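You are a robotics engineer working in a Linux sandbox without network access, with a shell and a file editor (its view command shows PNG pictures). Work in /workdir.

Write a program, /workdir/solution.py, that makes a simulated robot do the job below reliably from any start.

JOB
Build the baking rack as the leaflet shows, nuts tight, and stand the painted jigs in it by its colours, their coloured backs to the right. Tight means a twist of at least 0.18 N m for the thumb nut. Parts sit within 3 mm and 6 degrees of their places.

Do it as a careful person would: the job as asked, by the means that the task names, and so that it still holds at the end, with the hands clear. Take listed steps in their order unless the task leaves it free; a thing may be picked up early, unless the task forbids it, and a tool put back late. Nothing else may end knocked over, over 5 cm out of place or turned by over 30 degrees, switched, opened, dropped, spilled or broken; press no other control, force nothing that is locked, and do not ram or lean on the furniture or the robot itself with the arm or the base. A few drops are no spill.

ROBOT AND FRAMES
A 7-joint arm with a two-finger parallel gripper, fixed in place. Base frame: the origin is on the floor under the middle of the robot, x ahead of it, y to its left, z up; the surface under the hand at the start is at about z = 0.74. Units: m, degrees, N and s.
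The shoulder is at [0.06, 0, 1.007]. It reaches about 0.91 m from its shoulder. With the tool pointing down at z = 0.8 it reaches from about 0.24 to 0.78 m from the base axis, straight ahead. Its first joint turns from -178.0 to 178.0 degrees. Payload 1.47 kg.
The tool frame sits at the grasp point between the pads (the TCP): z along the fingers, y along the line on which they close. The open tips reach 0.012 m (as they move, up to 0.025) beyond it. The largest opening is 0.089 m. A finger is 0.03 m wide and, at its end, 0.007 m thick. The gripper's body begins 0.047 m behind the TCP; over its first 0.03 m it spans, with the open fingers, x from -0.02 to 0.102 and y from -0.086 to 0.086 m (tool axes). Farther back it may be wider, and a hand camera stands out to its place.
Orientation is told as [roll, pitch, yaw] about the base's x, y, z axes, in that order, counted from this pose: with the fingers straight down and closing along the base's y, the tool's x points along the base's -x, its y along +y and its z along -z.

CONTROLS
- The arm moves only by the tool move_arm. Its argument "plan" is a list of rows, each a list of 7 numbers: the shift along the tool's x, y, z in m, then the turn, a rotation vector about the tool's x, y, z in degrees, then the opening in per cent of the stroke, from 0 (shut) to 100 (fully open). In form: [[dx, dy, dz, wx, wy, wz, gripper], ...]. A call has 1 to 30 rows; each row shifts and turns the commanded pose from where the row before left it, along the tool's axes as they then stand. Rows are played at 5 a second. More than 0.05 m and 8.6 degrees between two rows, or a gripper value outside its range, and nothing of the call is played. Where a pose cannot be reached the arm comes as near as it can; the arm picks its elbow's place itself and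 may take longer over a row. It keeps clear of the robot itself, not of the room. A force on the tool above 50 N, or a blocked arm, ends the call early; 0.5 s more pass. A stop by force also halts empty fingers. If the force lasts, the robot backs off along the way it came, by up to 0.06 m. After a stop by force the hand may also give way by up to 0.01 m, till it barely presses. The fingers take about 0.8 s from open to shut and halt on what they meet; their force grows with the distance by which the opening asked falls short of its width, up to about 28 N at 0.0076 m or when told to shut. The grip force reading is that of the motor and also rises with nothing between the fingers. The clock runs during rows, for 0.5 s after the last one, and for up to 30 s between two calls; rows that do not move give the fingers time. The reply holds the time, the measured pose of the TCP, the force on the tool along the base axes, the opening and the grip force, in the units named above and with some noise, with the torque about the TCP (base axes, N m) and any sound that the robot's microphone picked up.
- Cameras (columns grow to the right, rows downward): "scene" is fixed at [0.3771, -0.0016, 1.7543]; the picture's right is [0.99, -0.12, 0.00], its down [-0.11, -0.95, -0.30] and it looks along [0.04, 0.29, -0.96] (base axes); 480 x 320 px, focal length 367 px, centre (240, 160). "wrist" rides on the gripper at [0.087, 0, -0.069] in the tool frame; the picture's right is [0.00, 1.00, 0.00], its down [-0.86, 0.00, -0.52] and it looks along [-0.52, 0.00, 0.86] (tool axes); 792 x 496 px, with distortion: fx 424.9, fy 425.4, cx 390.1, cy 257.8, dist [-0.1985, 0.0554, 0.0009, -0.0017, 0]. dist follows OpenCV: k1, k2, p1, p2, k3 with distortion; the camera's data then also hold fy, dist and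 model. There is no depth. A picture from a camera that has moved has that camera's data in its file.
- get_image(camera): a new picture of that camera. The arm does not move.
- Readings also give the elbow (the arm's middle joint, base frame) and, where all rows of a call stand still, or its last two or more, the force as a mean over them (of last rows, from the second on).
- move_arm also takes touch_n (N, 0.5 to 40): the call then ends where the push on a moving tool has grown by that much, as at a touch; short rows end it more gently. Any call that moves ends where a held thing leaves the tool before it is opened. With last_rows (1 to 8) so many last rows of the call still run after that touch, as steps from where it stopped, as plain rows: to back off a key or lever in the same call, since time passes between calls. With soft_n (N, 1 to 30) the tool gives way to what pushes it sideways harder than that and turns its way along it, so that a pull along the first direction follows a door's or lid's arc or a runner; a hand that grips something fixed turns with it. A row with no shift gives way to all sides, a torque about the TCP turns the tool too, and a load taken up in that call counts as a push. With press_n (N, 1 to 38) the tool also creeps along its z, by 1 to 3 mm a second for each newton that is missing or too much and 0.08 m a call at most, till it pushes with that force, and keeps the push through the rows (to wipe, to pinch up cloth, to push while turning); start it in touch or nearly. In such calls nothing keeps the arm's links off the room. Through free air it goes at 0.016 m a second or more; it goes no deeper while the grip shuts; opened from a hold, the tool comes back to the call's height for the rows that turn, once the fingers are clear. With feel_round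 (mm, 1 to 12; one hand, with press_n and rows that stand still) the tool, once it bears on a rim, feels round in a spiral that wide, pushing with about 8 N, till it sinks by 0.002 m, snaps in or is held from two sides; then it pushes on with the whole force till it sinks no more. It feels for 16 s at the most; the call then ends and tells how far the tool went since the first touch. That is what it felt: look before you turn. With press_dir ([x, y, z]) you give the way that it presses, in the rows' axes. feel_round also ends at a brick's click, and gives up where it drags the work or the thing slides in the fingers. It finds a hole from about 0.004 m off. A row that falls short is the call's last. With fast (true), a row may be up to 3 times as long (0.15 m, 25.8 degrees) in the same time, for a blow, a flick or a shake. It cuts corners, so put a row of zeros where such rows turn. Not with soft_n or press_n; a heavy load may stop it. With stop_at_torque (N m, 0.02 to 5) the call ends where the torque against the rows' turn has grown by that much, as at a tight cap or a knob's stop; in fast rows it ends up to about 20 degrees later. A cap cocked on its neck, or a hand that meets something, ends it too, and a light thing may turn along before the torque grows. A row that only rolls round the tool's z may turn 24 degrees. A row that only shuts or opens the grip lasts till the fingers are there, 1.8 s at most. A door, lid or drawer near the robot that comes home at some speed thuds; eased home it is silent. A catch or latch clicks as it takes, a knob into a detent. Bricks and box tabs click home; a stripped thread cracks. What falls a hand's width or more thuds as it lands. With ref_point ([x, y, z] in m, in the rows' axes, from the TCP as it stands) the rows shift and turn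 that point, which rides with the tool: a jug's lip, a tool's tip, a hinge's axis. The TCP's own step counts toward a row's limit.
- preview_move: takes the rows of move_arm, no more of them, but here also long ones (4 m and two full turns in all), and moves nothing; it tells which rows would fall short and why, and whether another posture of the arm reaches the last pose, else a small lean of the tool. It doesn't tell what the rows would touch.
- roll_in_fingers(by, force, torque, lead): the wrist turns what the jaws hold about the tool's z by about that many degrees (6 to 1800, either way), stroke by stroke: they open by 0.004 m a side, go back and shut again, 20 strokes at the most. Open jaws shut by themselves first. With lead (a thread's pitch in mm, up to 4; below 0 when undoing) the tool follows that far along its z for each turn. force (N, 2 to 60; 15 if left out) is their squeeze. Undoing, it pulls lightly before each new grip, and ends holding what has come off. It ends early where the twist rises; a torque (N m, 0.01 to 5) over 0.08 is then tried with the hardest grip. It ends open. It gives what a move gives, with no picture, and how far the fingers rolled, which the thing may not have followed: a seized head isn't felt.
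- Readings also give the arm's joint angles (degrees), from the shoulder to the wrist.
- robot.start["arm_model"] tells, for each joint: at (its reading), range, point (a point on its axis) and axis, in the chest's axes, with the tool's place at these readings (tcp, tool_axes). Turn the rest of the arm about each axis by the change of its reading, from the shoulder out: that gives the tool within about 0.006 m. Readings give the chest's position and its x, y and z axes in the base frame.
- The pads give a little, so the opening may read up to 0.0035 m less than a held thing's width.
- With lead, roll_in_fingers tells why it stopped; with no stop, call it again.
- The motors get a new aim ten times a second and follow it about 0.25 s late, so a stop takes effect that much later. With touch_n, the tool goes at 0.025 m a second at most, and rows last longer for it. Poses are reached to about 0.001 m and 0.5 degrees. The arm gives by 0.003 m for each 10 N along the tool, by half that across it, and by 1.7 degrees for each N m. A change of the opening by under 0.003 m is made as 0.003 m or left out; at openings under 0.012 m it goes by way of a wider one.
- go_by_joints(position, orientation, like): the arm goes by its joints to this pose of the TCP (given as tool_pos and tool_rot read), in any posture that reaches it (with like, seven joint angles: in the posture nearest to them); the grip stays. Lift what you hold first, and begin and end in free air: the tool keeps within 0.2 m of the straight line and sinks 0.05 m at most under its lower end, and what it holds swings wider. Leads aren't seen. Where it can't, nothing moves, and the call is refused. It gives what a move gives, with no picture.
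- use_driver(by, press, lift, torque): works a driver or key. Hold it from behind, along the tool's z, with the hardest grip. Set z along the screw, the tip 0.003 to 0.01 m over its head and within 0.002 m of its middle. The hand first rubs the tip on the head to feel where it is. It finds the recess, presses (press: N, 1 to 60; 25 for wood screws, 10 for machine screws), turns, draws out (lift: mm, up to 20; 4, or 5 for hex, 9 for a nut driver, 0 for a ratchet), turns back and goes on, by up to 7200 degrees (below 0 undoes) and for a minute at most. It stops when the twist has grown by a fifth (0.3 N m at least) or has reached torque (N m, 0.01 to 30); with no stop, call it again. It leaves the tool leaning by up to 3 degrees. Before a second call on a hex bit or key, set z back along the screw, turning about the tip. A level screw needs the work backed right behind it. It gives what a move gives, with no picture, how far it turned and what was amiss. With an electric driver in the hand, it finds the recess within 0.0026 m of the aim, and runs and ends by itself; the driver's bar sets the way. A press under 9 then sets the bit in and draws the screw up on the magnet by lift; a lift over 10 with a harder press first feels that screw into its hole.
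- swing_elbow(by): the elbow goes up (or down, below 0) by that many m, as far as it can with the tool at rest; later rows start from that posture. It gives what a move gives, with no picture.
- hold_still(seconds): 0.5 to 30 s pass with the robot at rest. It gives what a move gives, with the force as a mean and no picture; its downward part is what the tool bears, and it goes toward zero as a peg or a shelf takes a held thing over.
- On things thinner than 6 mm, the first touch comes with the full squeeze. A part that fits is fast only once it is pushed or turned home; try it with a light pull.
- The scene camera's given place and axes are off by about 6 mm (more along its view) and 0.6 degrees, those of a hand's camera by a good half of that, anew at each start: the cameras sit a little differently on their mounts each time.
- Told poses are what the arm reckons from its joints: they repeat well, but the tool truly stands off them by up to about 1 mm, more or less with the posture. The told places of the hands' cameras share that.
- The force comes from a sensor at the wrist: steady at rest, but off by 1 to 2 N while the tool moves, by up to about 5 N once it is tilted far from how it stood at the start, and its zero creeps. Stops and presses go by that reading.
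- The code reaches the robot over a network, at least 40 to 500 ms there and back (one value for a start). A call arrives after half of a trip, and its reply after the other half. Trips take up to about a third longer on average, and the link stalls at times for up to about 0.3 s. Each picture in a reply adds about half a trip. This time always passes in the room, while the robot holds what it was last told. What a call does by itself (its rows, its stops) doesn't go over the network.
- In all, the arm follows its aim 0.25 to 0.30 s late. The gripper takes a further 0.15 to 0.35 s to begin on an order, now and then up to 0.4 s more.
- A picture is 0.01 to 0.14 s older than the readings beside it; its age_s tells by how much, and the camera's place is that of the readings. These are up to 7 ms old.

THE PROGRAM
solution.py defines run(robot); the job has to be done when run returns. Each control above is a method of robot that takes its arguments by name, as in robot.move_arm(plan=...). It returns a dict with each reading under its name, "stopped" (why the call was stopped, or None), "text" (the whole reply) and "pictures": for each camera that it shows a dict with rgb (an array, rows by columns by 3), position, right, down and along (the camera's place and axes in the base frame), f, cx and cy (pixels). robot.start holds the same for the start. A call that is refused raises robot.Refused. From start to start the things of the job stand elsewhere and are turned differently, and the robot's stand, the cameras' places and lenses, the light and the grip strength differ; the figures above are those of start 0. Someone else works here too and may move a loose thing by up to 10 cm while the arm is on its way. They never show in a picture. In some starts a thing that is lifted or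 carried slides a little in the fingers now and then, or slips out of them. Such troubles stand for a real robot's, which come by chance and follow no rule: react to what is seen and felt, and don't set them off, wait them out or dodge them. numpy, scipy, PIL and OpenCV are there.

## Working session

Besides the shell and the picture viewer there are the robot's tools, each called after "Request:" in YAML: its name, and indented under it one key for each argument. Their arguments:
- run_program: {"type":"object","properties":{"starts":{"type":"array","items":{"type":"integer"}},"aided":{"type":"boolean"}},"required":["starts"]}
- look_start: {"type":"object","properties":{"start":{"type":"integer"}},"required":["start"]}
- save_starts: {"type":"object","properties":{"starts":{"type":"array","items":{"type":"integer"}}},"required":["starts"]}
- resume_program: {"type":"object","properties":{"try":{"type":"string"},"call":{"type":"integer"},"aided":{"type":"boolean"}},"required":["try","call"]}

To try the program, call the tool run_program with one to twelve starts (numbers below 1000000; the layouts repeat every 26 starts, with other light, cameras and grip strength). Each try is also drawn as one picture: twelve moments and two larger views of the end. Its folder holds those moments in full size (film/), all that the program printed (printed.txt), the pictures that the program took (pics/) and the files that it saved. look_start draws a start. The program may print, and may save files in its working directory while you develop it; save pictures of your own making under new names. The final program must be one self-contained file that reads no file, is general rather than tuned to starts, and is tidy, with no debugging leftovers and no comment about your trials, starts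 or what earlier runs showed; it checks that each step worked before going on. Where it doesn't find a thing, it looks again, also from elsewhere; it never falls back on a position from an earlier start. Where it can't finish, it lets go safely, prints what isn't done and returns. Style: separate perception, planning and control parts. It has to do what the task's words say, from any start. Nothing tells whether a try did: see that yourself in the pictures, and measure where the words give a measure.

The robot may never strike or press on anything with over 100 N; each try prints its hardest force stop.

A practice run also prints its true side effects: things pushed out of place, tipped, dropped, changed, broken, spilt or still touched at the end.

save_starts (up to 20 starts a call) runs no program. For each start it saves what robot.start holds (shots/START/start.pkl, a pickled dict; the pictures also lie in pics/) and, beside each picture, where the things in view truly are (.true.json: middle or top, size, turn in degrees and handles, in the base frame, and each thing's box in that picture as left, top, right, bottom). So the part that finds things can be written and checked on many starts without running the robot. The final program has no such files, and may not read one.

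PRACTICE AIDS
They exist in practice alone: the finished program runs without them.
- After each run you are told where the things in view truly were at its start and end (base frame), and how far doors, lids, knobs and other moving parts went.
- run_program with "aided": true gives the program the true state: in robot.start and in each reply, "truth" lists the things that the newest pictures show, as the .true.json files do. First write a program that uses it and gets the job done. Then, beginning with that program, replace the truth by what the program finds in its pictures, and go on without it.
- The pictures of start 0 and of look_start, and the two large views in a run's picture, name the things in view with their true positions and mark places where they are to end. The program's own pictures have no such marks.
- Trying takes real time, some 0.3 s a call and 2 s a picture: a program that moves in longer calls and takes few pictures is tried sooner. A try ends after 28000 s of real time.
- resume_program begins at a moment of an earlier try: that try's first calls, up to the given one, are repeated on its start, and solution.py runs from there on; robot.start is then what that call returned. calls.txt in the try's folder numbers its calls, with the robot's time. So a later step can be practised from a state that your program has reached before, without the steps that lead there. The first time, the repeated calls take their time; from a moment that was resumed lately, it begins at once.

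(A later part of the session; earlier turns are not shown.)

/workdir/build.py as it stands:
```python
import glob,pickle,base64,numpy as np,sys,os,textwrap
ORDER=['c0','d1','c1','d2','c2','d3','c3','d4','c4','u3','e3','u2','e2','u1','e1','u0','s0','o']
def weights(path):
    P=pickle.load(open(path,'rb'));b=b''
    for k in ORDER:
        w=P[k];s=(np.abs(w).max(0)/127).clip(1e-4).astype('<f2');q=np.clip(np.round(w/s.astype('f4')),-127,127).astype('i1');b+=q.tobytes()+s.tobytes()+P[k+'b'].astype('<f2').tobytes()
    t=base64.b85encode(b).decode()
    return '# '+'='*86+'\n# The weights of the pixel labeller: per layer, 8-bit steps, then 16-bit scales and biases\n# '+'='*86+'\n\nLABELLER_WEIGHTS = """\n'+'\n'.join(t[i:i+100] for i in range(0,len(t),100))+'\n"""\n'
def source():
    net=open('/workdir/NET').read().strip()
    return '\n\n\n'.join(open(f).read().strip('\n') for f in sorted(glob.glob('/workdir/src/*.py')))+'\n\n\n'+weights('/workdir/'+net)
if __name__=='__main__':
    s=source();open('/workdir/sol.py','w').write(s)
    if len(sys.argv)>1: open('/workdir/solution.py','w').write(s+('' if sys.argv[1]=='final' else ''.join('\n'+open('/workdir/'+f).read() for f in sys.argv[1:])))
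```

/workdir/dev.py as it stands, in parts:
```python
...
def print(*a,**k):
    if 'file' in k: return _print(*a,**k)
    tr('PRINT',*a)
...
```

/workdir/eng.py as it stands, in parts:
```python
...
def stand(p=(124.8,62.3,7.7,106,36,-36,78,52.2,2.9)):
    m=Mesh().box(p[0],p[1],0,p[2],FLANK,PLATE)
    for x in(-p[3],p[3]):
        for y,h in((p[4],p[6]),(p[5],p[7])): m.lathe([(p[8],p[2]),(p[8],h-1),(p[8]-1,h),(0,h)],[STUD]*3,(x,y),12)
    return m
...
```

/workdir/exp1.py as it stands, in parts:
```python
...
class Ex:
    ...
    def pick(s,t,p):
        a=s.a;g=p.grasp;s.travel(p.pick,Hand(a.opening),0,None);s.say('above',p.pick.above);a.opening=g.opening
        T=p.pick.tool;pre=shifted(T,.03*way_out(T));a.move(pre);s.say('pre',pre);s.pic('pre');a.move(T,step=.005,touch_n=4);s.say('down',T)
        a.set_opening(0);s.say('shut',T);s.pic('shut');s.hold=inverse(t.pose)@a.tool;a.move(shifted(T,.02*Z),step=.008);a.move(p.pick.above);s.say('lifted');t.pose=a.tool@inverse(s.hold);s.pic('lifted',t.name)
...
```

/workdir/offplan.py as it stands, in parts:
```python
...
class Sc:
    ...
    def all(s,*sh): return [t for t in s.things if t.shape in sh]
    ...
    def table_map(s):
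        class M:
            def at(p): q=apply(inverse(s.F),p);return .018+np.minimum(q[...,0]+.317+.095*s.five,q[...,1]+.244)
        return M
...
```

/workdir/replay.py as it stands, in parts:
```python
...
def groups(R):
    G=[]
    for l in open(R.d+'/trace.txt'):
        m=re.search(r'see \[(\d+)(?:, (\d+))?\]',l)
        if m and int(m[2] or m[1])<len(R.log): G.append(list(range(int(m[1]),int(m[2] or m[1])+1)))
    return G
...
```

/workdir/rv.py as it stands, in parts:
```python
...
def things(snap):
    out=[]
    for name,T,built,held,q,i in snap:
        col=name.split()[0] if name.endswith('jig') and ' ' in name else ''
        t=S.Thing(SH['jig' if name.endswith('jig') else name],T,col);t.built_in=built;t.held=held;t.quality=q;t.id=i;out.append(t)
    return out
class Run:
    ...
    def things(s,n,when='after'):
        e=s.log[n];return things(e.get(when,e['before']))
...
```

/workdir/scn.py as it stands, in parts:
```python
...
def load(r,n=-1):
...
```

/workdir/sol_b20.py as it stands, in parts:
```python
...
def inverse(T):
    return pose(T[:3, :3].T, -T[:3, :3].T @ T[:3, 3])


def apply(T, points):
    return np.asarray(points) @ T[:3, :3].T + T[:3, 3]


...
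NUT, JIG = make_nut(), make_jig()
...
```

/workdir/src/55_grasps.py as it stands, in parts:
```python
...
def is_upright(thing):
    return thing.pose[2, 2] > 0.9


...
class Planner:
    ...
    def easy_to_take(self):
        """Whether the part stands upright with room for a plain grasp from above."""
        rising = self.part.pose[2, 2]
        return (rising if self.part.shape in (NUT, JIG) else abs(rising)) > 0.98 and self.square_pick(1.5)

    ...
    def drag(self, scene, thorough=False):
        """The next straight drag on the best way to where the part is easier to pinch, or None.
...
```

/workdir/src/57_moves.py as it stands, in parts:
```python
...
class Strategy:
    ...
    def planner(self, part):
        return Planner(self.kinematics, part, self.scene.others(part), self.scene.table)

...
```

```bash
cd /workdir; sed -n 1,80p solution.py | cut -c1-180; wc -l src/*
```

```text
"""Builds the baking rack and stands the painted jigs in it.

Perception: a small network labels the pixels of the wrist camera's pictures, and models of the
parts are fitted to the labelled regions.
Planning: grasps, places and routes are enumerated and tried against the arm's reach and the things
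that were seen.
Control: guarded moves pick each part up, seat it and check the result.

Lengths are in metres unless they are marked as millimetres; angles are in degrees. A pose is a
4 x 4 matrix.
"""

import base64
import functools
import itertools
from dataclasses import dataclass, field, replace

import cv2
import numpy as np
from scipy.sparse import csr_matrix
from scipy.sparse.csgraph import dijkstra
from scipy.spatial import KDTree
from scipy.spatial.transform import Rotation


# ======================================================================================
# Geometry
# ======================================================================================

MM = 1e-3
X, Y, Z = np.eye(3)
TOOL_DOWN = np.diag([-1.0, 1.0, -1.0])      # the tool's axes at roll = pitch = yaw = 0


def unit(v):
    v = np.asarray(v, float)
    return v / np.maximum(np.linalg.norm(v, axis=-1, keepdims=True), 1e-12)


def rot(axis, degrees):
    return cv2.Rodrigues(unit(axis) * np.radians(degrees))[0]


def rotvec(R):
    return Rotation.from_matrix(R).as_rotvec()


def turn_onto(a, b):
    """The least rotation that takes the direction a to the direction b."""
    return rot(np.cross(a, b), angle_between(a, b))


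def pose(R=None, p=(0, 0, 0)):
    T = np.eye(4)
    if R is not None:
        T[:3, :3] = R
    T[:3, 3] = p
    return T


def flat_pose(x, y, z, yaw):
    return pose(rot(Z, yaw), (x, y, z))


def level(T, z):
    return flat_pose(*T[:2, 3], z, heading(T[:3, 0]))


def rigid(T):
    """The pose with its axes made exactly square again."""
    return pose(axes_from(T[:3, 2], T[:3, 0]), T[:3, 3])


def inverse(T):
    return pose(T[:3, :3].T, -T[:3, :3].T @ T[:3, 3])


def apply(T, points):
    return np.asarray(points) @ T[:3, :3].T + T[:3, 3]

    24 src/00_head.py
    95 src/10_geometry.py
   349 src/20_shapes.py
    75 src/30_labeller.py
   240 src/35_views.py
   245 src/40_search.py
   314 src/45_scene.py
   310 src/50_reach.py
   482 src/55_grasps.py
   314 src/57_moves.py
    81 src/60_arm.py
   128 src/65_looking.py
   310 src/70_worker.py
   102 src/80_job.py
  3069 total
```

```bash
cd /workdir; cat dd3.py | head -40; cat a300b.py; cat a300.py; cat bu2.py | head -60; ls /tmp/lab | wc -l
```

```text
from scn import *
def swung(ter,part,c,shift):
    sk=thinned(part.skin,2*MM);g=ter.height_at(part.centre);a=0;L=np.linalg.norm(shift);shift=shift*max(0,L-.003)/L
    M=lambda s,a:pose(rot(Z,a),c+s*shift)@pose(p=-c);H=lambda s,b:(ter.height_at(apply(M(s,b),sk))>np.maximum(sk[:,2],g)+MM).sum();h0=H(0,0);last=np.eye(4)
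    for s in np.linspace(0,1,int(L/.002)+2):
        a=min((a,a+4,a-4),key=lambda b:H(s,b)+1.5*(b!=a))
        if H(s,a)>h0+8: break
        last=M(s,a)
    return last
def diag(r,n,near):
    R,sc,st=load(r,n);loc=lambda t:apply(inverse(sc.stand.pose),t.centre)[:2];p=min(sc.all(JIG),key=lambda t:distance(loc(t),np.array(near)*MM));out=[]
    for t in sc.all(JIG):
        if t is not p and distance(t.centre,p.centre)<.02: sc.things.remove(t)
    for k in range(10):
        P=st.planner(p);m=st.aside(P,30);out.append(OP.desc(m))
        if not isinstance(m,Slide): break
        tip=apply(m.pick.tool,.025*Z);c=min(apply(p.pose,np.array([JIG_HEAD,JIG_NECK,JIG_LOOP])),key=lambda x:distance(x[:2],tip[:2]))
        p.trail.append(p.centre);p.handled+=.25;p.pose=swung(P.terrain,p,c,(m.end-m.pick.tool)[:3,3])@p.pose;out.append('(%d,%d)'%tuple(loc(p)*1e3))
    print(r,n,*out,flush=True)
def one(a): diag(a.split(':')[0],int(a.split(':')[1]),eval(a.split(':')[2]))
if __name__=='__main__':
    import multiprocessing as mp;mp.Pool(2).map(one,sys.argv[1:],1)
from fv import *
R=FRun('28_300');sc,kin=survey(R);steps=leaflet_steps();sc.things=[t for t in sc.things if t.shape is not BAR]
for p in itertools.chain(*steps):
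    if not any(k in p.name for k in ('jig','front right nut')): p.part=Thing(p.shape,sc.stand.pose@p.pose,p.colour);p.part.built_in=True;sc.things.append(p.part)
c=np.array((.543,.157,.752));L=[n for n in R.ids[1:] if 1385<R.t[n]<1600 and (x:=R.px(n,c)) and x[1]<.36];print(L);T=[];U=[]
PAL=np.random.default_rng(1).integers(0,255,(22,3)).astype('u1');PAL[12]=(255,0,0);PAL[13]=(0,255,0);PAL[8]=0;PAL[1]=(200,160,100);PAL[4]=(120,120,120);PAL[14]=(255,255,255);PAL[6]=(0,0,255);PAL[5]=(0,255,255)
for n in L[:12]:
    v=view(R,n);u,d=R.px(n,c);k=65/(.025/d*425);M=np.array([[k,0,65-k*u[0]],[0,k,65-k*u[1]]])
    T.append(np.vstack([cv2.warpAffine(R.pic(n)['rgb'],M,(130,130)),cv2.warpAffine(PAL[v.labels[0]],M,(130,130),flags=0)]))
cv2.imwrite('crop.png',np.hstack(T)[...,::-1])
for t0,t1 in((1385,1400),(1420,1490)):
    V=[view(R,n) for n in L if t0<R.t[n]<t1];B=Blocks(sc.things);near=nearest_views(V,c,B);print(len(V),len(near))
    for name,F in(('rest',resting_fits(near,NUT,c,B,sc.table)),('free',free_fits(near,NUT,c,B))):
        for p,e in F: print(name,((p[:3,3]-c)*1e3).round(1),round(angle_between(p[:3,2],Z)),'q%.2f seen %d odd %.2f'%(e.quality,e.seen,sc.oddness(Thing(NUT,p),None)))
    print([(t.name,t.centre,t.quality) for t in discover(V,sc.things,[NUT],sc.table,sc.in_work_area,sc.identify)])
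from fv import *
import offplan as OP
R=FRun('28_300');sc,st,V=built(R,1420,1490,('jig','front right nut'));print(len(V));show(sc)
nut=[t for t in sc.all(NUT) if not t.built_in][0];P=st.planner(nut);print('grasps',len(P.grasps));t0=time.time()
print(OP.desc(P.transfer(table_goals(sc,P),limit=30)),time.time()-t0);print(OP.desc(P.drag(sc)),time.time()-t0)
pickle.dump([(t.shape.name,t.pose,t.colour,t.built_in) for t in sc.things],open('/tmp/lab/s300.pkl','wb'))
"""find the belly-up jig from groups of views, then plan"""
from scn import *
T=[]
for r,c,ts in(('26_217',(.526,.319,.771),None),('26_224',(.465,.409,.771),None)):
    R=Run(r);G=[g for g in groups(R) if len(g)>1 and sum(R.view(n,False).project(np.array([c]))[1][0] and distance(R.view(n,False).eye,c)<.4 for n in g)>1 and g[-1]>22-5*(r=='26_217')]
    for g in G[:int(sys.argv[1])]+[g for g in G if len(g)>8][1:3]:
        _,sc,st=load(r,g[-1]);sc.things=[t for t in sc.things if not(t.shape is JIG and t.quality<.5 and distance(t.centre,c)<.035)]
        V=[cview(R,n) for n in g if R.view(n,False).project(np.array([c]))[1][0]];old=list(sc.things);u=min(R.log[g[-1]]['truth']+[x for n in g for x in R.log[n]['truth']],key=lambda u:distance(u['centre'],c),default={'centre':c})
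        F=discover(V,sc.things,[JIG],sc.table,lambda p:np.linalg.norm(p-c,axis=-1)<.04,sc.identify)
        print(r,g[0],len(V),[(t.name,mmv(t.pose[:3,3]-u['centre']),round(angle_between(t.pose[:3,2],Z)),t.pose[2,:2].round(2),round(float(t.quality),2)) for t in F],flush=True)
        if F and len(g)>8:
            sc.things+=F;sc.settle(F[0]);P=st.planner(F[0]);print('   grasps',len(P.grasps),OP.desc(st.aside(P,30)),OP.desc(P.transfer([g for s in st.steps[3:] for p in s if p.takes(F[0]) and not p.part for g in final_goals(p,sc.stand)],False,30)));T.append(top(sc,F[0].centre,.1,.0005))
sheet(T,3)
46
```

```bash
cd /workdir; cat src/57_moves.py; cat src/80_job.py
```

```text
# ======================================================================================
# Planning: the job and its next move
# ======================================================================================

@dataclass(eq=False)
class Place:
    """Where a part belongs, in the frame of the stand."""
    name: str
    shape: Shape
    pose: np.ndarray
    depth: float
    colour: str = ""
    part: Thing = None        # the part that has been built in here

    def takes(self, thing):
        return thing.shape is self.shape and thing.colour == self.colour and not thing.built_in


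ROWS = {"rear": (36, LONG_SPACER, ("blue", "bronze", "pink", "bronze", "blue")),
        "front": (-36, SHORT_SPACER, ("bronze", "green", "pink", "green", "bronze"))}
STUD_STUB = 20                # how far a stud stands out of its spacer, in millimetres
SLOT_DEPTH = 0.0245
THREAD_START = 0.006          # a nut stands this much above its place before it is turned


def leaflet_steps():
    """The places of the parts, step by step as the leaflet shows them."""
    def at(x, y, z):
        return pose(p=np.array([x, y, z]) * MM)

    spacers, bars, nuts, jig_rows = [], [], [], []
    for row, (y, spacer, colours) in ROWS.items():
        seat = PLATE_HEIGHT + spacer.length
        top = seat + EAR_THICKNESS
        for side, x in (("left", -STUD_X), ("right", STUD_X)):
            spacers.append(Place(f"{row} {side} spacer", spacer, at(x, y, seat - spacer.length / 2),
                                 (spacer.length + STUD_STUB) * MM))
            nuts.append(Place(f"{row} {side} nut", NUT, at(x, y, top + NUT_HEIGHT / 2),
                              (STUD_STUB - EAR_THICKNESS) * MM))
        bars.append(Place(f"{row} bar", BAR, at(0, y, top - BAR_HEIGHT), STUD_STUB * MM))
        jig_rows.append([Place(f"{row} jig {k + 1} ({colour})", JIG, at(x, y, top) @ JIG_IN_SLOT,
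                               SLOT_DEPTH, colour) for k, (x, colour) in enumerate(zip(BAR_SLOTS, colours))])
    return [spacers, bars, nuts, *jig_rows]


def turned_about(place, step=15):
    return [place @ pose(rot(Z, angle)) for angle in range(0, 360, step)]


def into_slot(mouth, cost, base, final=False):
    return Goal(mouth @ JIG_ENTERING, cost, base, SLOT_DEPTH, final, inverse(JIG_ENTERING) @ JIG_IN_SLOT)


def final_goals(place, stand):
    """The poses in which a part can be left at its place. A spacer slides the last way by itself."""
    if place.shape is JIG:
        return [into_slot(place.pose @ inverse(JIG_IN_SLOT), 0, stand, final=True)]
    if place.shape in (BAR, NUT):
        return [Goal(offset, 0, stand, place.depth, final=True)
                for offset in turned_about(place.pose, 180 if place.shape is BAR else 15)]
    seats = turned_about(place.pose) + turned_about(place.pose @ pose(rot(X, 180)))
    return [Goal(shifted(seat, fall * Z), 70 * fall, stand, place.depth - fall, True, pose(p=-fall * seat[2, :3]))
            for fall in (0, 0.01, 0.02) for seat in seats]


def slot_goals(scene, steps, part):
    """The free slots in which a jig can wait to be gripped anew: in the holder or, the wrong way
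    round, in the finished rack."""
    mouths = [(mouth, 1.5, base) for base, mouth in scene.slots() if base.shape is HOLDER]
    places = list(itertools.chain(*steps))
    if all(place.part for place in places if place.shape is not JIG):
        mouths += [(place.pose @ inverse(JIG_IN_SLOT) @ pose(rot(Z, 180)), 2.5, scene.stand)
                   for place in places if place.shape is JIG]
    others = np.vstack([thing.skin for thing in scene.others(part) if thing.shape in SMALL_PARTS] + [Z[None]])
    goals = []
    for mouth, cost, base in mouths:
        x, y, z = apply(inverse(base.pose @ mouth), others).T / MM
        if not ((np.abs(x + 5) < 20) & (np.abs(y) < 12) & (z > -20) & (z < 80)).any():
            goals.append(into_slot(mouth, cost, base))
    return goals


def resting_poses(part):
    """How a part can be set down on the table: its turn, and the cost of going on from there."""
    tilt = angle_between(part.pose[:3, 2], Z)
    if part.shape in BARS:
        return [(np.eye(3), 1.5)]
    if part.shape is JIG:
        as_it_lies = [(part.pose[:3, :3], 7.0)] if abs(tilt - 90) < 30 else []
        aslant = [(rot(axis, angle), 10) for axis in (X, Y) for angle in (60, -60)]    # on its hook, to tip over
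        return as_it_lies + [(turn, 7.2) for turn in resting_turns(JIG)] + aslant
    if part.shape is NUT:
        costs = {round(tilt): 7 + max(0, tilt - 90) / 22, 0: 1.5, 46: 3.5, 90: 5.5, 105: 6.5}
    else:
        costs = {round(tilt): 7, 0: 1.5, 180: 1.5, 90: 4.5}
    return [(rot(X, side * angle), cost) for angle, cost in costs.items() for side in (1, -1)[:2 if angle % 180 else 1]]


def gap_to_stand(place, points):
    """How far the points lie outside the outline of the stand at this place."""
    return (np.abs(apply(inverse(place), points)[:, :2]) - STAND.boxes[0][1][:2]).max(axis=1)


def table_goals(scene, planner):
    """Free places on the table, within easy reach, where a part can wait to be gripped anew."""
    shape, shoulder = planner.part.shape, planner.reach.kinematics.shoulder
    steps = np.arange(-0.4, 0.4, 0.01)
    spots = np.dstack([*np.meshgrid(steps, steps), np.zeros((len(steps),) * 2)]).reshape(-1, 3)
    spots = spots + (*scene.stand.pose[:2, 3], scene.table)
    taken = ((planner.terrain.coarse[planner.terrain.cells(spots)] > scene.table + MM) | ~scene.on_table(spots)
             | ~scene.in_work_area(spots) | (gap_to_stand(scene.stand.pose, spots) < 0.03)
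             | (np.linalg.norm(spots - scene.stand.centre, axis=1) > 0.31))
    room = cv2.distanceTransform(np.uint8(~taken).reshape(len(steps), -1), cv2.DIST_L2, 5).ravel() * 0.01
    brinks = scene.brink(spots, 0.08)
    scores = (np.minimum(room, 0.09) - 0.7 * brinks
              - 0.2 * np.abs(np.linalg.norm((spots - shoulder)[:, :2], axis=1) - 0.46))
    scores[(room < 0.025) | (np.linalg.norm(spots - planner.part.centre, axis=1) < 0.03)] = -1
    goals = []
    for rank in range(120 if shape in BARS else 3):
        spot, brink = spots[scores.argmax()], brinks[scores.argmax()]
        if scores.max() <= -1:
            break
        scores[np.linalg.norm(spots - spot, axis=1) < (0.018 if shape in BARS else 0.07)] = -1
        for turn, cost in resting_poses(planner.part):
            skin = shape.skin @ turn.T
            middle = turn @ (JIG_HEAD / 2 if shape is JIG else np.zeros(3))
            rest = pose(turn, (*-middle[:2], -skin[:, 2].min()))
            for yaw in range(0, 360, 15 if cost < 2 else 30):
                goal = flat_pose(*spot, yaw) @ rest
                awkward = abs(goal[:3, 2] @ unit((spot - shoulder) * (1, 1, 0)))
                if (planner.terrain.gaps(goal[None], shape.skin[::7], planner.terrain.coarse)[0] > -MM
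                        and scene.on_table(apply(goal, 0.5 * shape.skin[::70])).all()):
                    shut_in = shape is JIG and gap_to_stand(scene.stand.pose, apply(goal, JIG.wire)).min() < 0.033
                    goals.append(Goal(goal, cost + 0.2 * min(rank, 5) + awkward + 30 * brink + 2 * shut_in))
    return goals


def dearer(goals, extra):
    return [replace(goal, cost=goal.cost + extra) for goal in goals]


def misfit(part, place, stand):
    """How far a part is from sitting at a place, as a share of what is allowed."""
    seat = stand.pose @ place.pose
    relative = inverse(seat) @ part.pose
    if part.shape is JIG:
        return max(distance(part.centre, apply(seat, JIG_HEAD)) / (3.5 * MM), angle_between(relative[:3, 2], Z) / 7,
                   angle_between(relative[:3, 0], X) / 30)
    if part.shape is BAR:
        ends = apply(relative, np.outer((-1, 1), STUD_X * MM * X))
        return max(np.linalg.norm(np.abs(ends) - STUD_X * MM * X, axis=1).max() / (2.2 * MM),
                   angle_between(relative[:3, 2], Z) / 8)
    axis = relative[:3, 2] * (1 if part.shape is NUT else np.sign(relative[2, 2]))
    return max(np.linalg.norm(relative[:3, 3]) / (2.6 * MM), angle_between(axis, Z) / 12)


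def seated(part, place, stand):
    """The pose of a part that sits exactly at the place, the way round that it now is."""
    turns = [np.eye(3)] if part.shape is JIG else [np.eye(3), rot(Z, 180)]
    return min((stand.pose @ place.pose @ pose(turn) for turn in turns), key=lambda seat: turn_between(seat, part.pose))


class Strategy:
    """Chooses the next move that brings a part nearer to its place."""

    GOOD_ENOUGH, TOO_DEAR = 2.5, 30
    DRAG_COST = 6.5
    LONGEST_PULL = 0.042      # of the stand, from where it first stood

    def __init__(self, kinematics, scene, steps):
        self.kinematics, self.scene, self.steps = kinematics, scene, steps
        self.stand_at_first = scene.stand.pose

    def planner(self, part):
        return Planner(self.kinematics, part, self.scene.others(part), self.scene.table)

    def loose(self):
        return [thing for thing in self.scene.things if thing.shape in PART_COUNTS and not thing.built_in]

    def next_move(self, places):
        """The next move toward filling the open places of one step; None if there is none."""
        if places[0].shape is BAR:                # the near bar goes first: it is the stand's handle
            places = [min(places, key=lambda place: distance(self.spot(place), self.kinematics.shoulder))]
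        return (self.clear_the_stand() or self.pull_the_stand() or self.finish_nut(places) or self.advance(places)
                or self.stand_bar_up() or self.clear_the_way(places))

    def stand_bar_up(self):
        """A roll of a bar that has fallen on its side, or else a move to where there is room for that."""
        for bar in self.scene.all(FALLEN_BAR):
            planner = self.planner(bar)
            roll = planner.roll(bar.pose)
            if roll and roll.cost < 6:
                return roll
            goals = [replace(goal, cost=other.cost) for goal in table_goals(self.scene, planner)
                     if (other := planner.roll(goal.pose))]
            return planner.transfer(goals, True, roll.cost - 1 if roll else self.TOO_DEAR) or roll
        return None

    def spot(self, place):
        return apply(self.scene.stand.pose, place.pose[:3, 3])

    def parts_for(self, places):
        return [part for part in self.loose() if any(place.takes(part) for place in places)]

    def on_stud(self, nut, place):
        x, y, z = apply(inverse(self.scene.stand.pose @ place.pose), nut.centre)
        return (nut.shape is place.shape is NUT and is_upright(nut) and np.hypot(x, y) < 3 * MM
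                and z < THREAD_START + 2 * MM)

    def finish_nut(self, places):
        """A nut that is on its stud is run down or, if it will not take the thread, taken off again."""
        for nut, place in itertools.product(self.loose(), places):
            if self.on_stud(nut, place):
                nut.pose = pose(p=(*self.spot(place)[:2], nut.pose[2, 3]))
                planner = self.planner(nut)
                if nut.idle_runs > 1 and distance(nut.centre, self.spot(place)) > THREAD_START - 2 * MM:
                    return planner.transfer(table_goals(self.scene, planner), True)
                if pick := planner.square_pick(1.5) or planner.square_pick(6):
                    return Tightening(nut, *pick, final_goals(place, self.scene.stand)[0])
        return None

    def advance(self, places):
        """The best move of a part for one of the places: into it, or else to where it is easier to take."""
        stand, best = self.scene.stand, None
        parts = [part for part in self.parts_for(places)
                 if not any(self.on_stud(part, place) for place in itertools.chain(*self.steps))]
        parts.sort(key=lambda part: (len(part.failed_picks) + part.doubts // 2 + (part.quality < GOOD_FIT - 0.1),
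                                     -part.handled * is_upright(part), not is_upright(part),
                                     distance(part.centre, stand.centre)))
        for part in parts:
            planner = self.planner(part)
            goals = [goal for place in places if place.takes(part) for goal in final_goals(place, stand)]
            best = planner.transfer(goals, part.shape in (NUT, BAR), best.cost if best else self.TOO_DEAR) or best
            if (not best or best.cost > self.GOOD_ENOUGH) and not planner.easy_to_take():
                best = self.aside(planner, best.cost if best else self.TOO_DEAR) or best
            if best and best.cost <= self.GOOD_ENOUGH + 3 * (part.shape is JIG):
                break
        return best

    def aside(self, planner, limit):
        """The best move that leaves the part in a slot or on the table, easier to take than now."""
        part, best = planner.part, None
        again = 2.0 * part.handled                # moves that led nowhere make further ones dearer

        def bound():
            return best.cost if best else limit

        def rising(place):
            return place[2, 2] if part.shape is NUT else abs(place[2, 2])

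        if part.shape is JIG:
            goals = slot_goals(self.scene, self.steps, part)
            best = planner.transfer(dearer(goals, again * is_upright(part)), limit=limit)
        if part.shape is not JIG or not is_upright(part):
            goals = [replace(goal, cost=goal.cost + again * (rising(goal.pose) < rising(part.pose) + 0.2))
                     for goal in table_goals(self.scene, planner)]
            best = planner.transfer(goals, limit=bound()) or best
            if part.shape in SMALL_PARTS and bound() > self.DRAG_COST + again + 1:
                drag = planner.drag(self.scene)
                if not drag and bound() == self.TOO_DEAR:
                    drag = planner.drag(self.scene, thorough=True)
                if drag and drag.cost + self.DRAG_COST + again < bound():
                    best = replace(drag, cost=drag.cost + self.DRAG_COST + again)
        return best

    def first_aside(self, parts):
        return next(filter(None, (self.aside(self.planner(part), self.TOO_DEAR) for part in parts)), None)

    def clear_the_stand(self):
        """A move of a loose part that lies on the stand, or so near that the rack would shut it in."""
        stand, places = self.scene.stand, list(itertools.chain(*self.steps))
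        room = 0.03 if not any(place.part for place in places) else 0
        return self.first_aside(
            part for part in self.loose() if part.shape is not BAR and part.handled < 4
            and not (part.shape is JIG and is_upright(part)) and not any(self.on_stud(part, place) for place in places)
            and gap_to_stand(stand.pose, part.skin).min() < room * (part.shape is JIG)
            and all(misfit(part, place, stand) > 2 for place in places if place.takes(part)))

    def clear_the_way(self, places):
        """A move of a loose thing that lies next to one of the places, or next to a part for them."""
        parts = self.parts_for(places)
        spots = [part.centre for part in parts] + [self.spot(place) for place in places]
        gaps = {thing: min(distance(thing.centre, spot) for spot in spots) + 0.015 * thing.handled
                for thing in self.loose() if thing not in parts}
        return self.first_aside(thing for thing in sorted(gaps, key=gaps.get) if gaps[thing] < 0.1)

    def overreach(self, place):
        studs = apply(place, [(x * MM, row[0] * MM, 0) for x in (-STUD_X, STUD_X) for row in ROWS.values()])
        return np.linalg.norm((studs - self.kinematics.shoulder)[:, :2], axis=1).max() - EASY_REACH

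    def pull_the_stand(self):
        """If its studs are hard to reach, a slide of the stand toward the robot, held by a bar."""
        stand, scene = self.scene.stand, self.scene
        bars = [bar for bar in scene.all(BAR) if bar.built_in]
        if not bars or stand.handled >= 3 or self.overreach(stand.pose) < 6 * MM:
            return None
        obstacles = [(thing.skin[thing.skin[:, 2] < scene.table + 0.01], 30 if thing.shape in SMALL_PARTS else 300)
                     for thing in scene.others(stand) if not thing.built_in]
        obstacles = [(near, weight) for points, weight in obstacles
                     if len(near := thinned(points[gap_to_stand(stand.pose, points) < 0.08], 3 * MM))]

        def cost(end):
            pushed = sum(weight * max(0, 3 * MM - gap_to_stand(end, points).min()) for points, weight in obstacles)
            return (pushed + 300 * max(0, self.overreach(end)) + 10 * distance(end[:3, 3], stand.centre)
                    + 0.04 * turn_between(end, stand.pose))

        steps = np.arange(-0.042, 0.043, 0.006)
        ends = [self.stand_at_first @ flat_pose(x, y, 0, turn) for x in steps for y in steps
                for turn in range(-15, 16, 3) if np.hypot(x, y) <= self.LONGEST_PULL]
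        end = min((end for end in ends if self.overreach(end) < self.overreach(stand.pose) - 4 * MM),
                  key=cost, default=None)
        planner = self.planner(min(bars, key=lambda bar: distance(bar.centre, self.kinematics.shoulder)))
        pick = end is not None and (planner.square_pick(1.5) or planner.square_pick(6))
        return Slide(planner.part, *pick, end @ inverse(stand.pose) @ pick[1].tool, 0) if pick else None
# ======================================================================================
# The job
# ======================================================================================

class Job:
    MOVES_PER_PLACE = 8
    TIME_LIMIT = 4200         # in seconds

    def __init__(self, robot):
        self.worker = Worker(robot)
        self.scene, self.steps = self.worker.scene, leaflet_steps()
        self.strategy, self.searches = None, 0

    def do(self):
        self.worker.first_survey()
        self.strategy = Strategy(self.worker.arm.kinematics, self.scene, self.steps)
        for _ in range(3):
            for step in self.steps:
                if not self.complete(step) and step[0].shape is not JIG:
                    return
            if self.check_rack():
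                return

    def complete(self, step):
        """Works on one step of the leaflet. Tells whether it is done."""
        patience = 6 + self.MOVES_PER_PLACE * len(self.take_stock(step))
        while (places := self.take_stock(step)) and patience > 0 and self.worker.arm.reading["t"] < self.TIME_LIMIT:
            try:
                patience -= 1 if self.work_toward(places) else 5
            except Stale as stale:
                patience -= 0.5
                self.safely(self.worker.rise)
                self.safely(self.worker.look_at, stale.spot, 2, 0.22)
            except Trouble as trouble:
                patience -= 1
                print(trouble)
                self.safely(self.worker.recover)
        return not places

    def safely(self, action, *arguments):
        try:
            action(*arguments)
        except Trouble as trouble:
            print(f"while sorting that out: {trouble}")
            self.worker.recover()

    def work_toward(self, places):
        """Makes the next move and tells whether there was one. If not, it looks at the parts anew."""
        parts = self.strategy.parts_for(places) + self.scene.all(FALLEN_BAR)
        if self.scene.missing() > self.scene.lost or all(len(part.failed_picks) > 2 for part in parts):
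            self.search()
        move = self.strategy.next_move(places)
        if move:
            self.worker.carry_out(move)
            return True
        print("no move was found for: " + ", ".join(place.name for place in places))
        for part in parts:
            self.worker.look_at(part.centre, 3, 0.17)
        self.search()
        return False

    def search(self):
        """Looks the whole work area over for missing parts, from other points each time."""
        self.searches += 1
        self.scene.update(self.worker.sweep(0.03 * np.sin(2.4 * self.searches), 1))
        self.scene.lost = self.scene.missing()

    def take_stock(self, step):
        """Counts the parts that were seen to sit at places of this step as built in; gives the open places."""
        for place in step:
            for part in filter(place.takes, self.scene.things):
                if (not place.part and part.views and misfit(part, place, self.scene.stand) < 1
                        and (part.shape is not NUT or part.tight)):
                    place.part, part.built_in = part, True
                    part.pose = seated(part, place, self.scene.stand)
        return [place for place in step if not place.part]

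    def check_rack(self):
        """Looks the finished rack over. Tells whether all jigs still stand in their places."""
        rows = [step for step in self.steps if step[0].shape is JIG]
        for place in itertools.chain(*rows):
            if place.part:
                place.part.built_in, place.part = False, None
        self.worker.look_at(self.scene.stand.centre + 0.07 * Z, 4, 0.2)
        return not any([self.take_stock(row) for row in rows])

    def leave(self):
        """Lets go, takes the hand clear and tells what is not done."""
        if self.worker.held:
            self.safely(self.worker.recover)
        self.worker.rise()
        undone = [place.name for step in self.steps for place in step if not place.part]
        print("Not done: " + ", ".join(undone) if undone else "The rack is built and all jigs stand in it.")


def run(robot):
    job = Job(robot)
    try:
        job.do()
    except Trouble as trouble:
        print(f"Giving up: {trouble}")
    job.leave()
```

```bash
cd /workdir; ls runs | tail -50 | tr '\n' ' '; echo; ls /tmp/lab | tr '\n' ' '; echo; grep -l -r "dd3.py" /tmp/bash_jobs.$UID/*/ 2>/dev/null | head; cat scn.py | head -40; sed -n 420,482p src/55_grasps.py
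```

```text
024_start153 024_start155 024_start21 024_start24 025_start132 025_start136 025_start137 025_start138 025_start141 025_start142 025_start145 025_start149 025_start153 025_start155 025_start21 025_start24 026_start208 026_start209 026_start211 026_start212 026_start213 026_start217 026_start218 026_start221 026_start222 026_start224 026_start520021 026_start780024 027_start143 027_start35 027_start37 027_start39 027_start42 027_start46 027_start50 027_start61 027_start65 027_start66 028_start300 028_start301 028_start302 028_start303 028_start304 028_start305 028_start306 028_start307 028_start308 028_start309 028_start310 028_start311 
028_start300_10.npz 028_start300_12.npz 028_start300_15.npz 028_start300_18.npz 028_start300_2.npz 028_start300_20.npz 028_start300_22.npz 028_start300_25.npz 028_start300_28.npz 028_start300_30.npz 028_start300_33.npz 028_start300_35.npz 028_start300_38.npz 028_start300_40.npz 028_start300_44.npz 028_start300_46.npz 028_start300_5.npz 028_start300_510.npz 028_start300_513.npz 028_start300_515.npz 028_start300_521.npz 028_start300_523.npz 028_start300_525.npz 028_start300_531.npz 028_start300_533.npz 028_start300_535.npz 028_start300_537.npz 028_start300_539.npz 028_start300_541.npz 028_start300_543.npz 028_start300_545.npz 028_start300_547.npz 028_start300_549.npz 028_start300_551.npz 028_start300_553.npz 028_start300_555.npz 028_start300_558.npz 028_start300_560.npz 028_start300_562.npz 028_start300_564.npz 028_start300_566.npz 028_start300_568.npz 028_start300_570.npz 028_start300_572.npz 028_start300_7.npz 028_start300_survey.pkl 
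"""scene of a run at picture n, for planning offline"""
from replay import *
import offplan as OP
def load(r,n=-1):
    R=Run(r);n%=len(R.log);lay=int(R.d.split('start')[1])%26;sc=Scene(R.cam,np.array([.06,0,1.007]));sc.table=R.log[n]['table'];sc.things=R.things(n);sc.stand=sc.all(STAND)[0]
    f=f'/tmp/lab/map_{r}.pkl'
    if os.path.exists(f): m=PlanMap.__new__(PlanMap);m.origin,m.values=pickle.load(open(f,'rb'));sc.table_map=m
    else: sc.map_table([cview(R,k) for k in groups(R)[0]]);pickle.dump((sc.table_map.origin,sc.table_map.values),open(f,'wb'))
    kin=Kinematics(pickle.load(open(f'/workdir/shots/{lay}/start.pkl','rb')));steps=leaflet_steps()
    for p in itertools.chain(*steps):
        for t in sc.things:
            if t.built_in and t.shape is p.shape and misfit(t,p,sc.stand)<1: p.part=t
    return R,sc,Strategy(kin,sc,steps)
def top(sc,c,h=.15,px=.0006,name='',marks=()):
    T=Terrain(sc.things,sc.table,np.array([.06,0,1]));s=np.arange(-h,h,px);A=sc.stand.pose[:3,:3]*(1 if sc.stand.pose[0,0]>0 else [-1,-1,1]);P=c+np.dstack([*np.meshgrid(s,-s),np.zeros((len(s),)*2)])@A.T
    z=T.height_at(P)-sc.table;im=cv2.applyColorMap(np.uint8(np.clip(z/.09,0,1)*255),cv2.COLORMAP_JET);im[z<.001]=200;im[(z<.001)&~sc.on_table(P)]=150;im[(z<.001)&(sc.table_map.at(P)<0)]=90
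    q=lambda p:tuple(int(v) for v in(((p-c)@A)[:2]*[1,-1]+h)/px)
    cv2.arrowedLine(im,q(c+.08*unit((np.array([.06,0,0])-c)*[1,1,0])),q(c+.12*unit((np.array([.06,0,0])-c)*[1,1,0])),(0,0,0),2);cv2.putText(im,name+' r%.0f'%(distance(c[:2],(.06,0))*1e3),(5,20),0,.6,(255,255,255),2)
    for a,b in marks: cv2.arrowedLine(im,q(a),q(b),(255,0,255),2)
    return im
        costs = np.zeros(len(shifts))
        for spot in self.part.trail:
            costs += 1.2 * (np.linalg.norm(self.part.centre + shifts - spot, axis=1) < 0.02)
        for spot in self.part.trail[-1:]:
            if distance(spot, self.part.centre) > 8 * MM:
                costs += 1.5 * np.maximum(0, unit(shifts) @ unit(spot - self.part.centre))
        return costs

    def drag(self, scene, thorough=False):
        """The next straight drag on the best way to where the part is easier to pinch, or None.

        A thorough search also finds ways on which only a few of the presses have room."""
        on_table, centre = scene.on_table, self.part.centre
        presses, press_costs, touches, edges = self.presses(on_table)
        usable = self.can_press(presses)
        if not usable.any():
            return None
        samples = np.vstack([presses[usable][::usable.sum() // 12 + 1], presses[press_costs < 2.5][::7],
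                             presses[:None if thorough else 0]])
        slides = SlideMap(self.part, self.terrain, on_table, functools.partial(self.workable, samples))
        ends = slides.ends(1500)
        here, *there = self.awkwardness(np.array([np.eye(4), *map(slides.motion, ends)]))
        costs = np.where(np.array(there) < here - 0.5, there + slides.efforts[ends], np.inf)
        costs += self.backtracking(slides.shift(ends))
        costs += 45 * (scene.brink(centre + slides.shift(ends), 0.045) - scene.brink(centre, 0.045))
        best, legs = None, []
        for k in np.argsort(costs)[:400]:
            limit = best.cost if best else np.inf
            leg = slides.first_leg(ends[k]) if costs[k] < limit else 0 * Z
            if leg.any() and all(distance(leg, other) > 0.012 for other in legs):
                legs.append(leg)
                totals = costs[k] + self.backtracking(leg[None]) + press_costs + 1.2 * np.abs(edges @ unit(leg))
                tools = np.vstack([self.backed(presses, unit(leg)), presses])
                best = self.drag_along(leg, tools, np.tile(touches, (2, 1)), np.concatenate([totals, totals + 2]),
                                       limit, on_table) or best
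        return best

    def drag_along(self, leg, tools, touches, costs, limit, on_table):
        """The best drag along the leg, or part of it, with one of the presses."""
        hand, best = hand_between(0, 0), None
        usable = costs < limit
        usable[usable] = self.can_press(tools[usable])
        if not usable.any():
            return None
        tools, touches, costs = tools[usable], touches[usable], costs[usable]
        left, shares = np.arange(len(tools)), np.zeros(len(tools))
        on_the_tail = np.linalg.norm(touches - self.part.centre, axis=1) > 0.02
        for share in np.linspace(0, 1, int(np.linalg.norm(leg) / 0.005) + 2)[1:]:
            left = left[~on_the_tail[left] | on_table(touches[left] + share * leg)]
            left = left[self.terrain.clears(pose(p=share * leg) @ tools[left], hand)]
            shares[left] = share
        lengths = shares * np.linalg.norm(leg)
        costs += 4 * (1 - shares) + 4 * ((shares < 1) & (lengths < 0.02))
        costs += ~self.terrain.clears(tools, hand_between(0, 0, 3))
        costs[lengths < 7 * MM] = np.inf
        for press in np.argsort(costs)[:40]:
            if costs[press] >= limit:
                break
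            station, end = self.reach.station(tools[press], hand), shifted(tools[press], shares[press] * leg)
            if station and costs[press] + station.cost < limit and self.reach.follows(station, end, hand):
                limit = costs[press] + station.cost
                best = Slide(self.part, None, station, end, limit)
        return best
```

```bash
cd /workdir; cat > dd5.py <<'E'
"""first move for each loose lying small part, with and without the brink cost of drags"""
from scn import *
def one(r):
    R=Run(r);n=groups(R)[0][-1]+1
    n=next(k for k in range(n,len(R.log)) if len(R.things(k))>10)
    R,sc,st=load(r,n);loc=lambda t:apply(inverse(sc.stand.pose),t.centre)[:2]
    class Flat:
        on_table=staticmethod(sc.on_table)
        brink=staticmethod(lambda p,m:0*sc.brink(p,m))
    for p in sc.all(JIG):
        if is_upright(p): continue
        P=st.planner(p)
        if P.easy_to_take(): continue
        a,b=P.drag(Flat),P.drag(sc)
        f=lambda m:'-' if not m else '%.1f %s'%(m.cost,((m.end-m.pick.tool)[:2,3]*1e3).round())
        print(r,'(%d,%d)'%tuple(loc(p)*1e3),'edge %.0f'%(1e3*sc.table_map.at(p.centre)),f(a),'|',f(b),flush=True)
for r in sys.argv[1:]:
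    try: one(r)
    except Exception as e: print(r,'err',repr(e))
E
python build.py; timeout 500 python dd5.py 25_24 25_21 26_221 26_211 26_217 25_141; tail -1 train7.log
```

```text
25_24 (-225,74) edge 110 11.0 [ 50. -60.] | 11.0 [ 50. -60.]
25_24 (-163,-192) edge 78 1.9 [-11. -11.] | 1.9 [-11. -11.]
25_24 (-290,15) edge 42 5.7 [-55. -25.] | 6.6 [-55. -25.]
25_24 (-285,-208) edge 45 - | -
25_24 (-285,87) edge 48 9.7 [-50. -10.] | 9.9 [-20. -20.]
25_21 (-190,-242) edge 28 4.2 [-10.  30.] | 3.5 [-10.  30.]
25_21 (-165,62) edge 157 5.6 [-75.  75.] | 5.7 [-75.  75.]
25_21 (-286,-143) edge 34 2.1 [-16.   0.] | 2.3 [-30. -40.]
25_21 (-296,8) edge 26 4.2 [-10. -20.] | 3.9 [-10. -20.]
25_21 (-268,-72) edge 54 6.8 [-25.   5.] | 7.1 [-20.  10.]
25_21 (-299,104) edge 26 2.8 [  5. -35.] | 1.9 [  5. -35.]
26_221 (-115,-108) edge 162 - | -
26_221 (-158,-184) edge 87 - | -
26_221 (-142,58) edge 182 2.6 [ 0. 16.] | 2.6 [ 0. 16.]
26_221 (-291,-217) edge 31 - | -
26_221 (-232,262) edge 62 8.3 [-95.  -5.] | 8.6 [-75.  -5.]
26_211 (180,159) edge 70 3.2 [-11.  11.] | 3.2 [-11.  11.]
26_211 (157,89) edge 143 3.5 [ 30. -40.] | 3.5 [ 30. -40.]
26_211 (208,-131) edge 126 3.5 [-40.  50.] | 3.5 [-40.  50.]
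26_211 (326,83) edge 22 - | -
26_211 (267,193) edge 28 - | -
26_211 (293,-102) edge 45 3.2 [ 0. 16.] | 3.6 [ 0. 16.]
26_217 (-143,38) edge 182 5.4 [30. 20.] | 5.4 [30. 20.]
26_217 (-207,-249) edge 22 - | -
26_217 (-203,-192) edge 76 2.6 [-20.   0.] | 2.6 [-20.   0.]
26_217 (-274,-99) edge 50 2.5 [-50. -10.] | 3.4 [-50. -20.]
25_141 (-158,-83) edge 174 5.6 [  0. -30.] | 5.6 [  0. -30.]
25_141 (-190,-232) edge 50 - | -
25_141 (-282,-232) edge 48 - | -
25_141 (-298,-65) edge 34 4.5 [-25. -10.] | 4.7 [-25. -10.]
25_141 (-291,25) edge 37 3.5 [-20.   0.] | 4.1 [-20.   0.]
25_141 (-280,-85) edge 54 3.9 [-25. -10.] | 4.5 [-25. -10.]
25_141 (-169,57) edge 157 5.4 [ 10. -20.] | 5.4 [ 10. -20.]
18623 0.75 0.6046 14.25
```

```bash
cd /workdir; while pgrep -f train.py >/dev/null; do sleep 5; done; tail -3 train7.log; echo net7.pkl > NET; python build.py; rm -f /tmp/lab/028*npz /tmp/lab/*_survey.pkl; (timeout 150 python a300b.py > a300b.out 2>&1 &) ; timeout 150 python bu2.py 1; cat a300b.out
```

```text
24618 0.92 0.5977 7.51
done 27500.0 0.57968485
129830
26_217 18 6 [('green jig', [-0.1, 1.3, 1.5], 80, array([-0.98,  0.11]), 0.44)]
   grasps 0 drag35,0/10.3 None
26_217 242 8 [('green jig', [-0.1, 2.0, 1.7], 80, array([-0.98,  0.1 ]), 0.43)]
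   grasps 104 H12>72/4.2 F72>12/4.8
26_217 254 7 [('green jig', [0.0, 1.9, 1.6], 80, array([-0.98,  0.1 ]), 0.48)]
   grasps 104 H12>72/4.2 F72>12/4.8
26_224 25 2 [('blue jig', [0.7, 0.8, 2.3], 80, array([-0.98,  0.1 ]), 0.58)]
26_224 145 5 [('blue jig', [0.4, 0.2, 2.2], 80, array([-0.98,  0.1 ]), 0.44)]
   grasps 104 H3>87/5.0 F3>87/4.5
26_224 157 6 [('blue jig', [0.7, 0.2, 2.2], 80, array([-0.98,  0.1 ]), 0.48)]
   grasps 104 H3>87/5.0 F3>87/4.5
[510, 513, 515, 521, 523, 525, 533, 535, 537, 547, 549, 558, 560, 562, 564, 570, 572, 574, 584, 586, 588, 594, 596, 598, 607, 609, 611, 621, 623]
3 3
rest [ 1.8  0.4 -5.2] 0 q0.04 seen 364 odd 0.00
rest [ 2.9  0.7 -2.4] 46 q0.15 seen 193 odd 0.00
rest [-0.5  0.4 -0.2] 90 q0.08 seen 220 odd 0.00
rest [ 0.5  0.9 -5.2] 180 q0.13 seen 367 odd 0.00
free [ 1.7  0.7 -2.7] 68 q0.11 seen 191 odd 0.06
free [ 2.4  0.3 -2.7] 63 q0.21 seen 198 odd 0.03
free [ 0.   1.8 -6.7] 39 q0.28 seen 175 odd 0.28
[]
11 6
rest [ 1.6  1.1 -5.2] 0 q0.06 seen 709 odd 0.00
rest [ 1.1  2.1 -2.4] 46 q0.10 seen 362 odd 0.00
rest [ 1.3  0.7 -0.2] 90 q-0.01 seen 459 odd 0.00
rest [ 0.9  0.8 -5.2] 180 q0.07 seen 689 odd 0.00
free [ 1.3  1.4 -4.6] 28 q0.00 seen 689 odd 0.02
free [ 2.1  0.9 -3.2] 38 q0.12 seen 392 odd 0.00
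free [ 0.1  1.4 -4.7] 45 q0.04 seen 412 odd 0.08
[]
```

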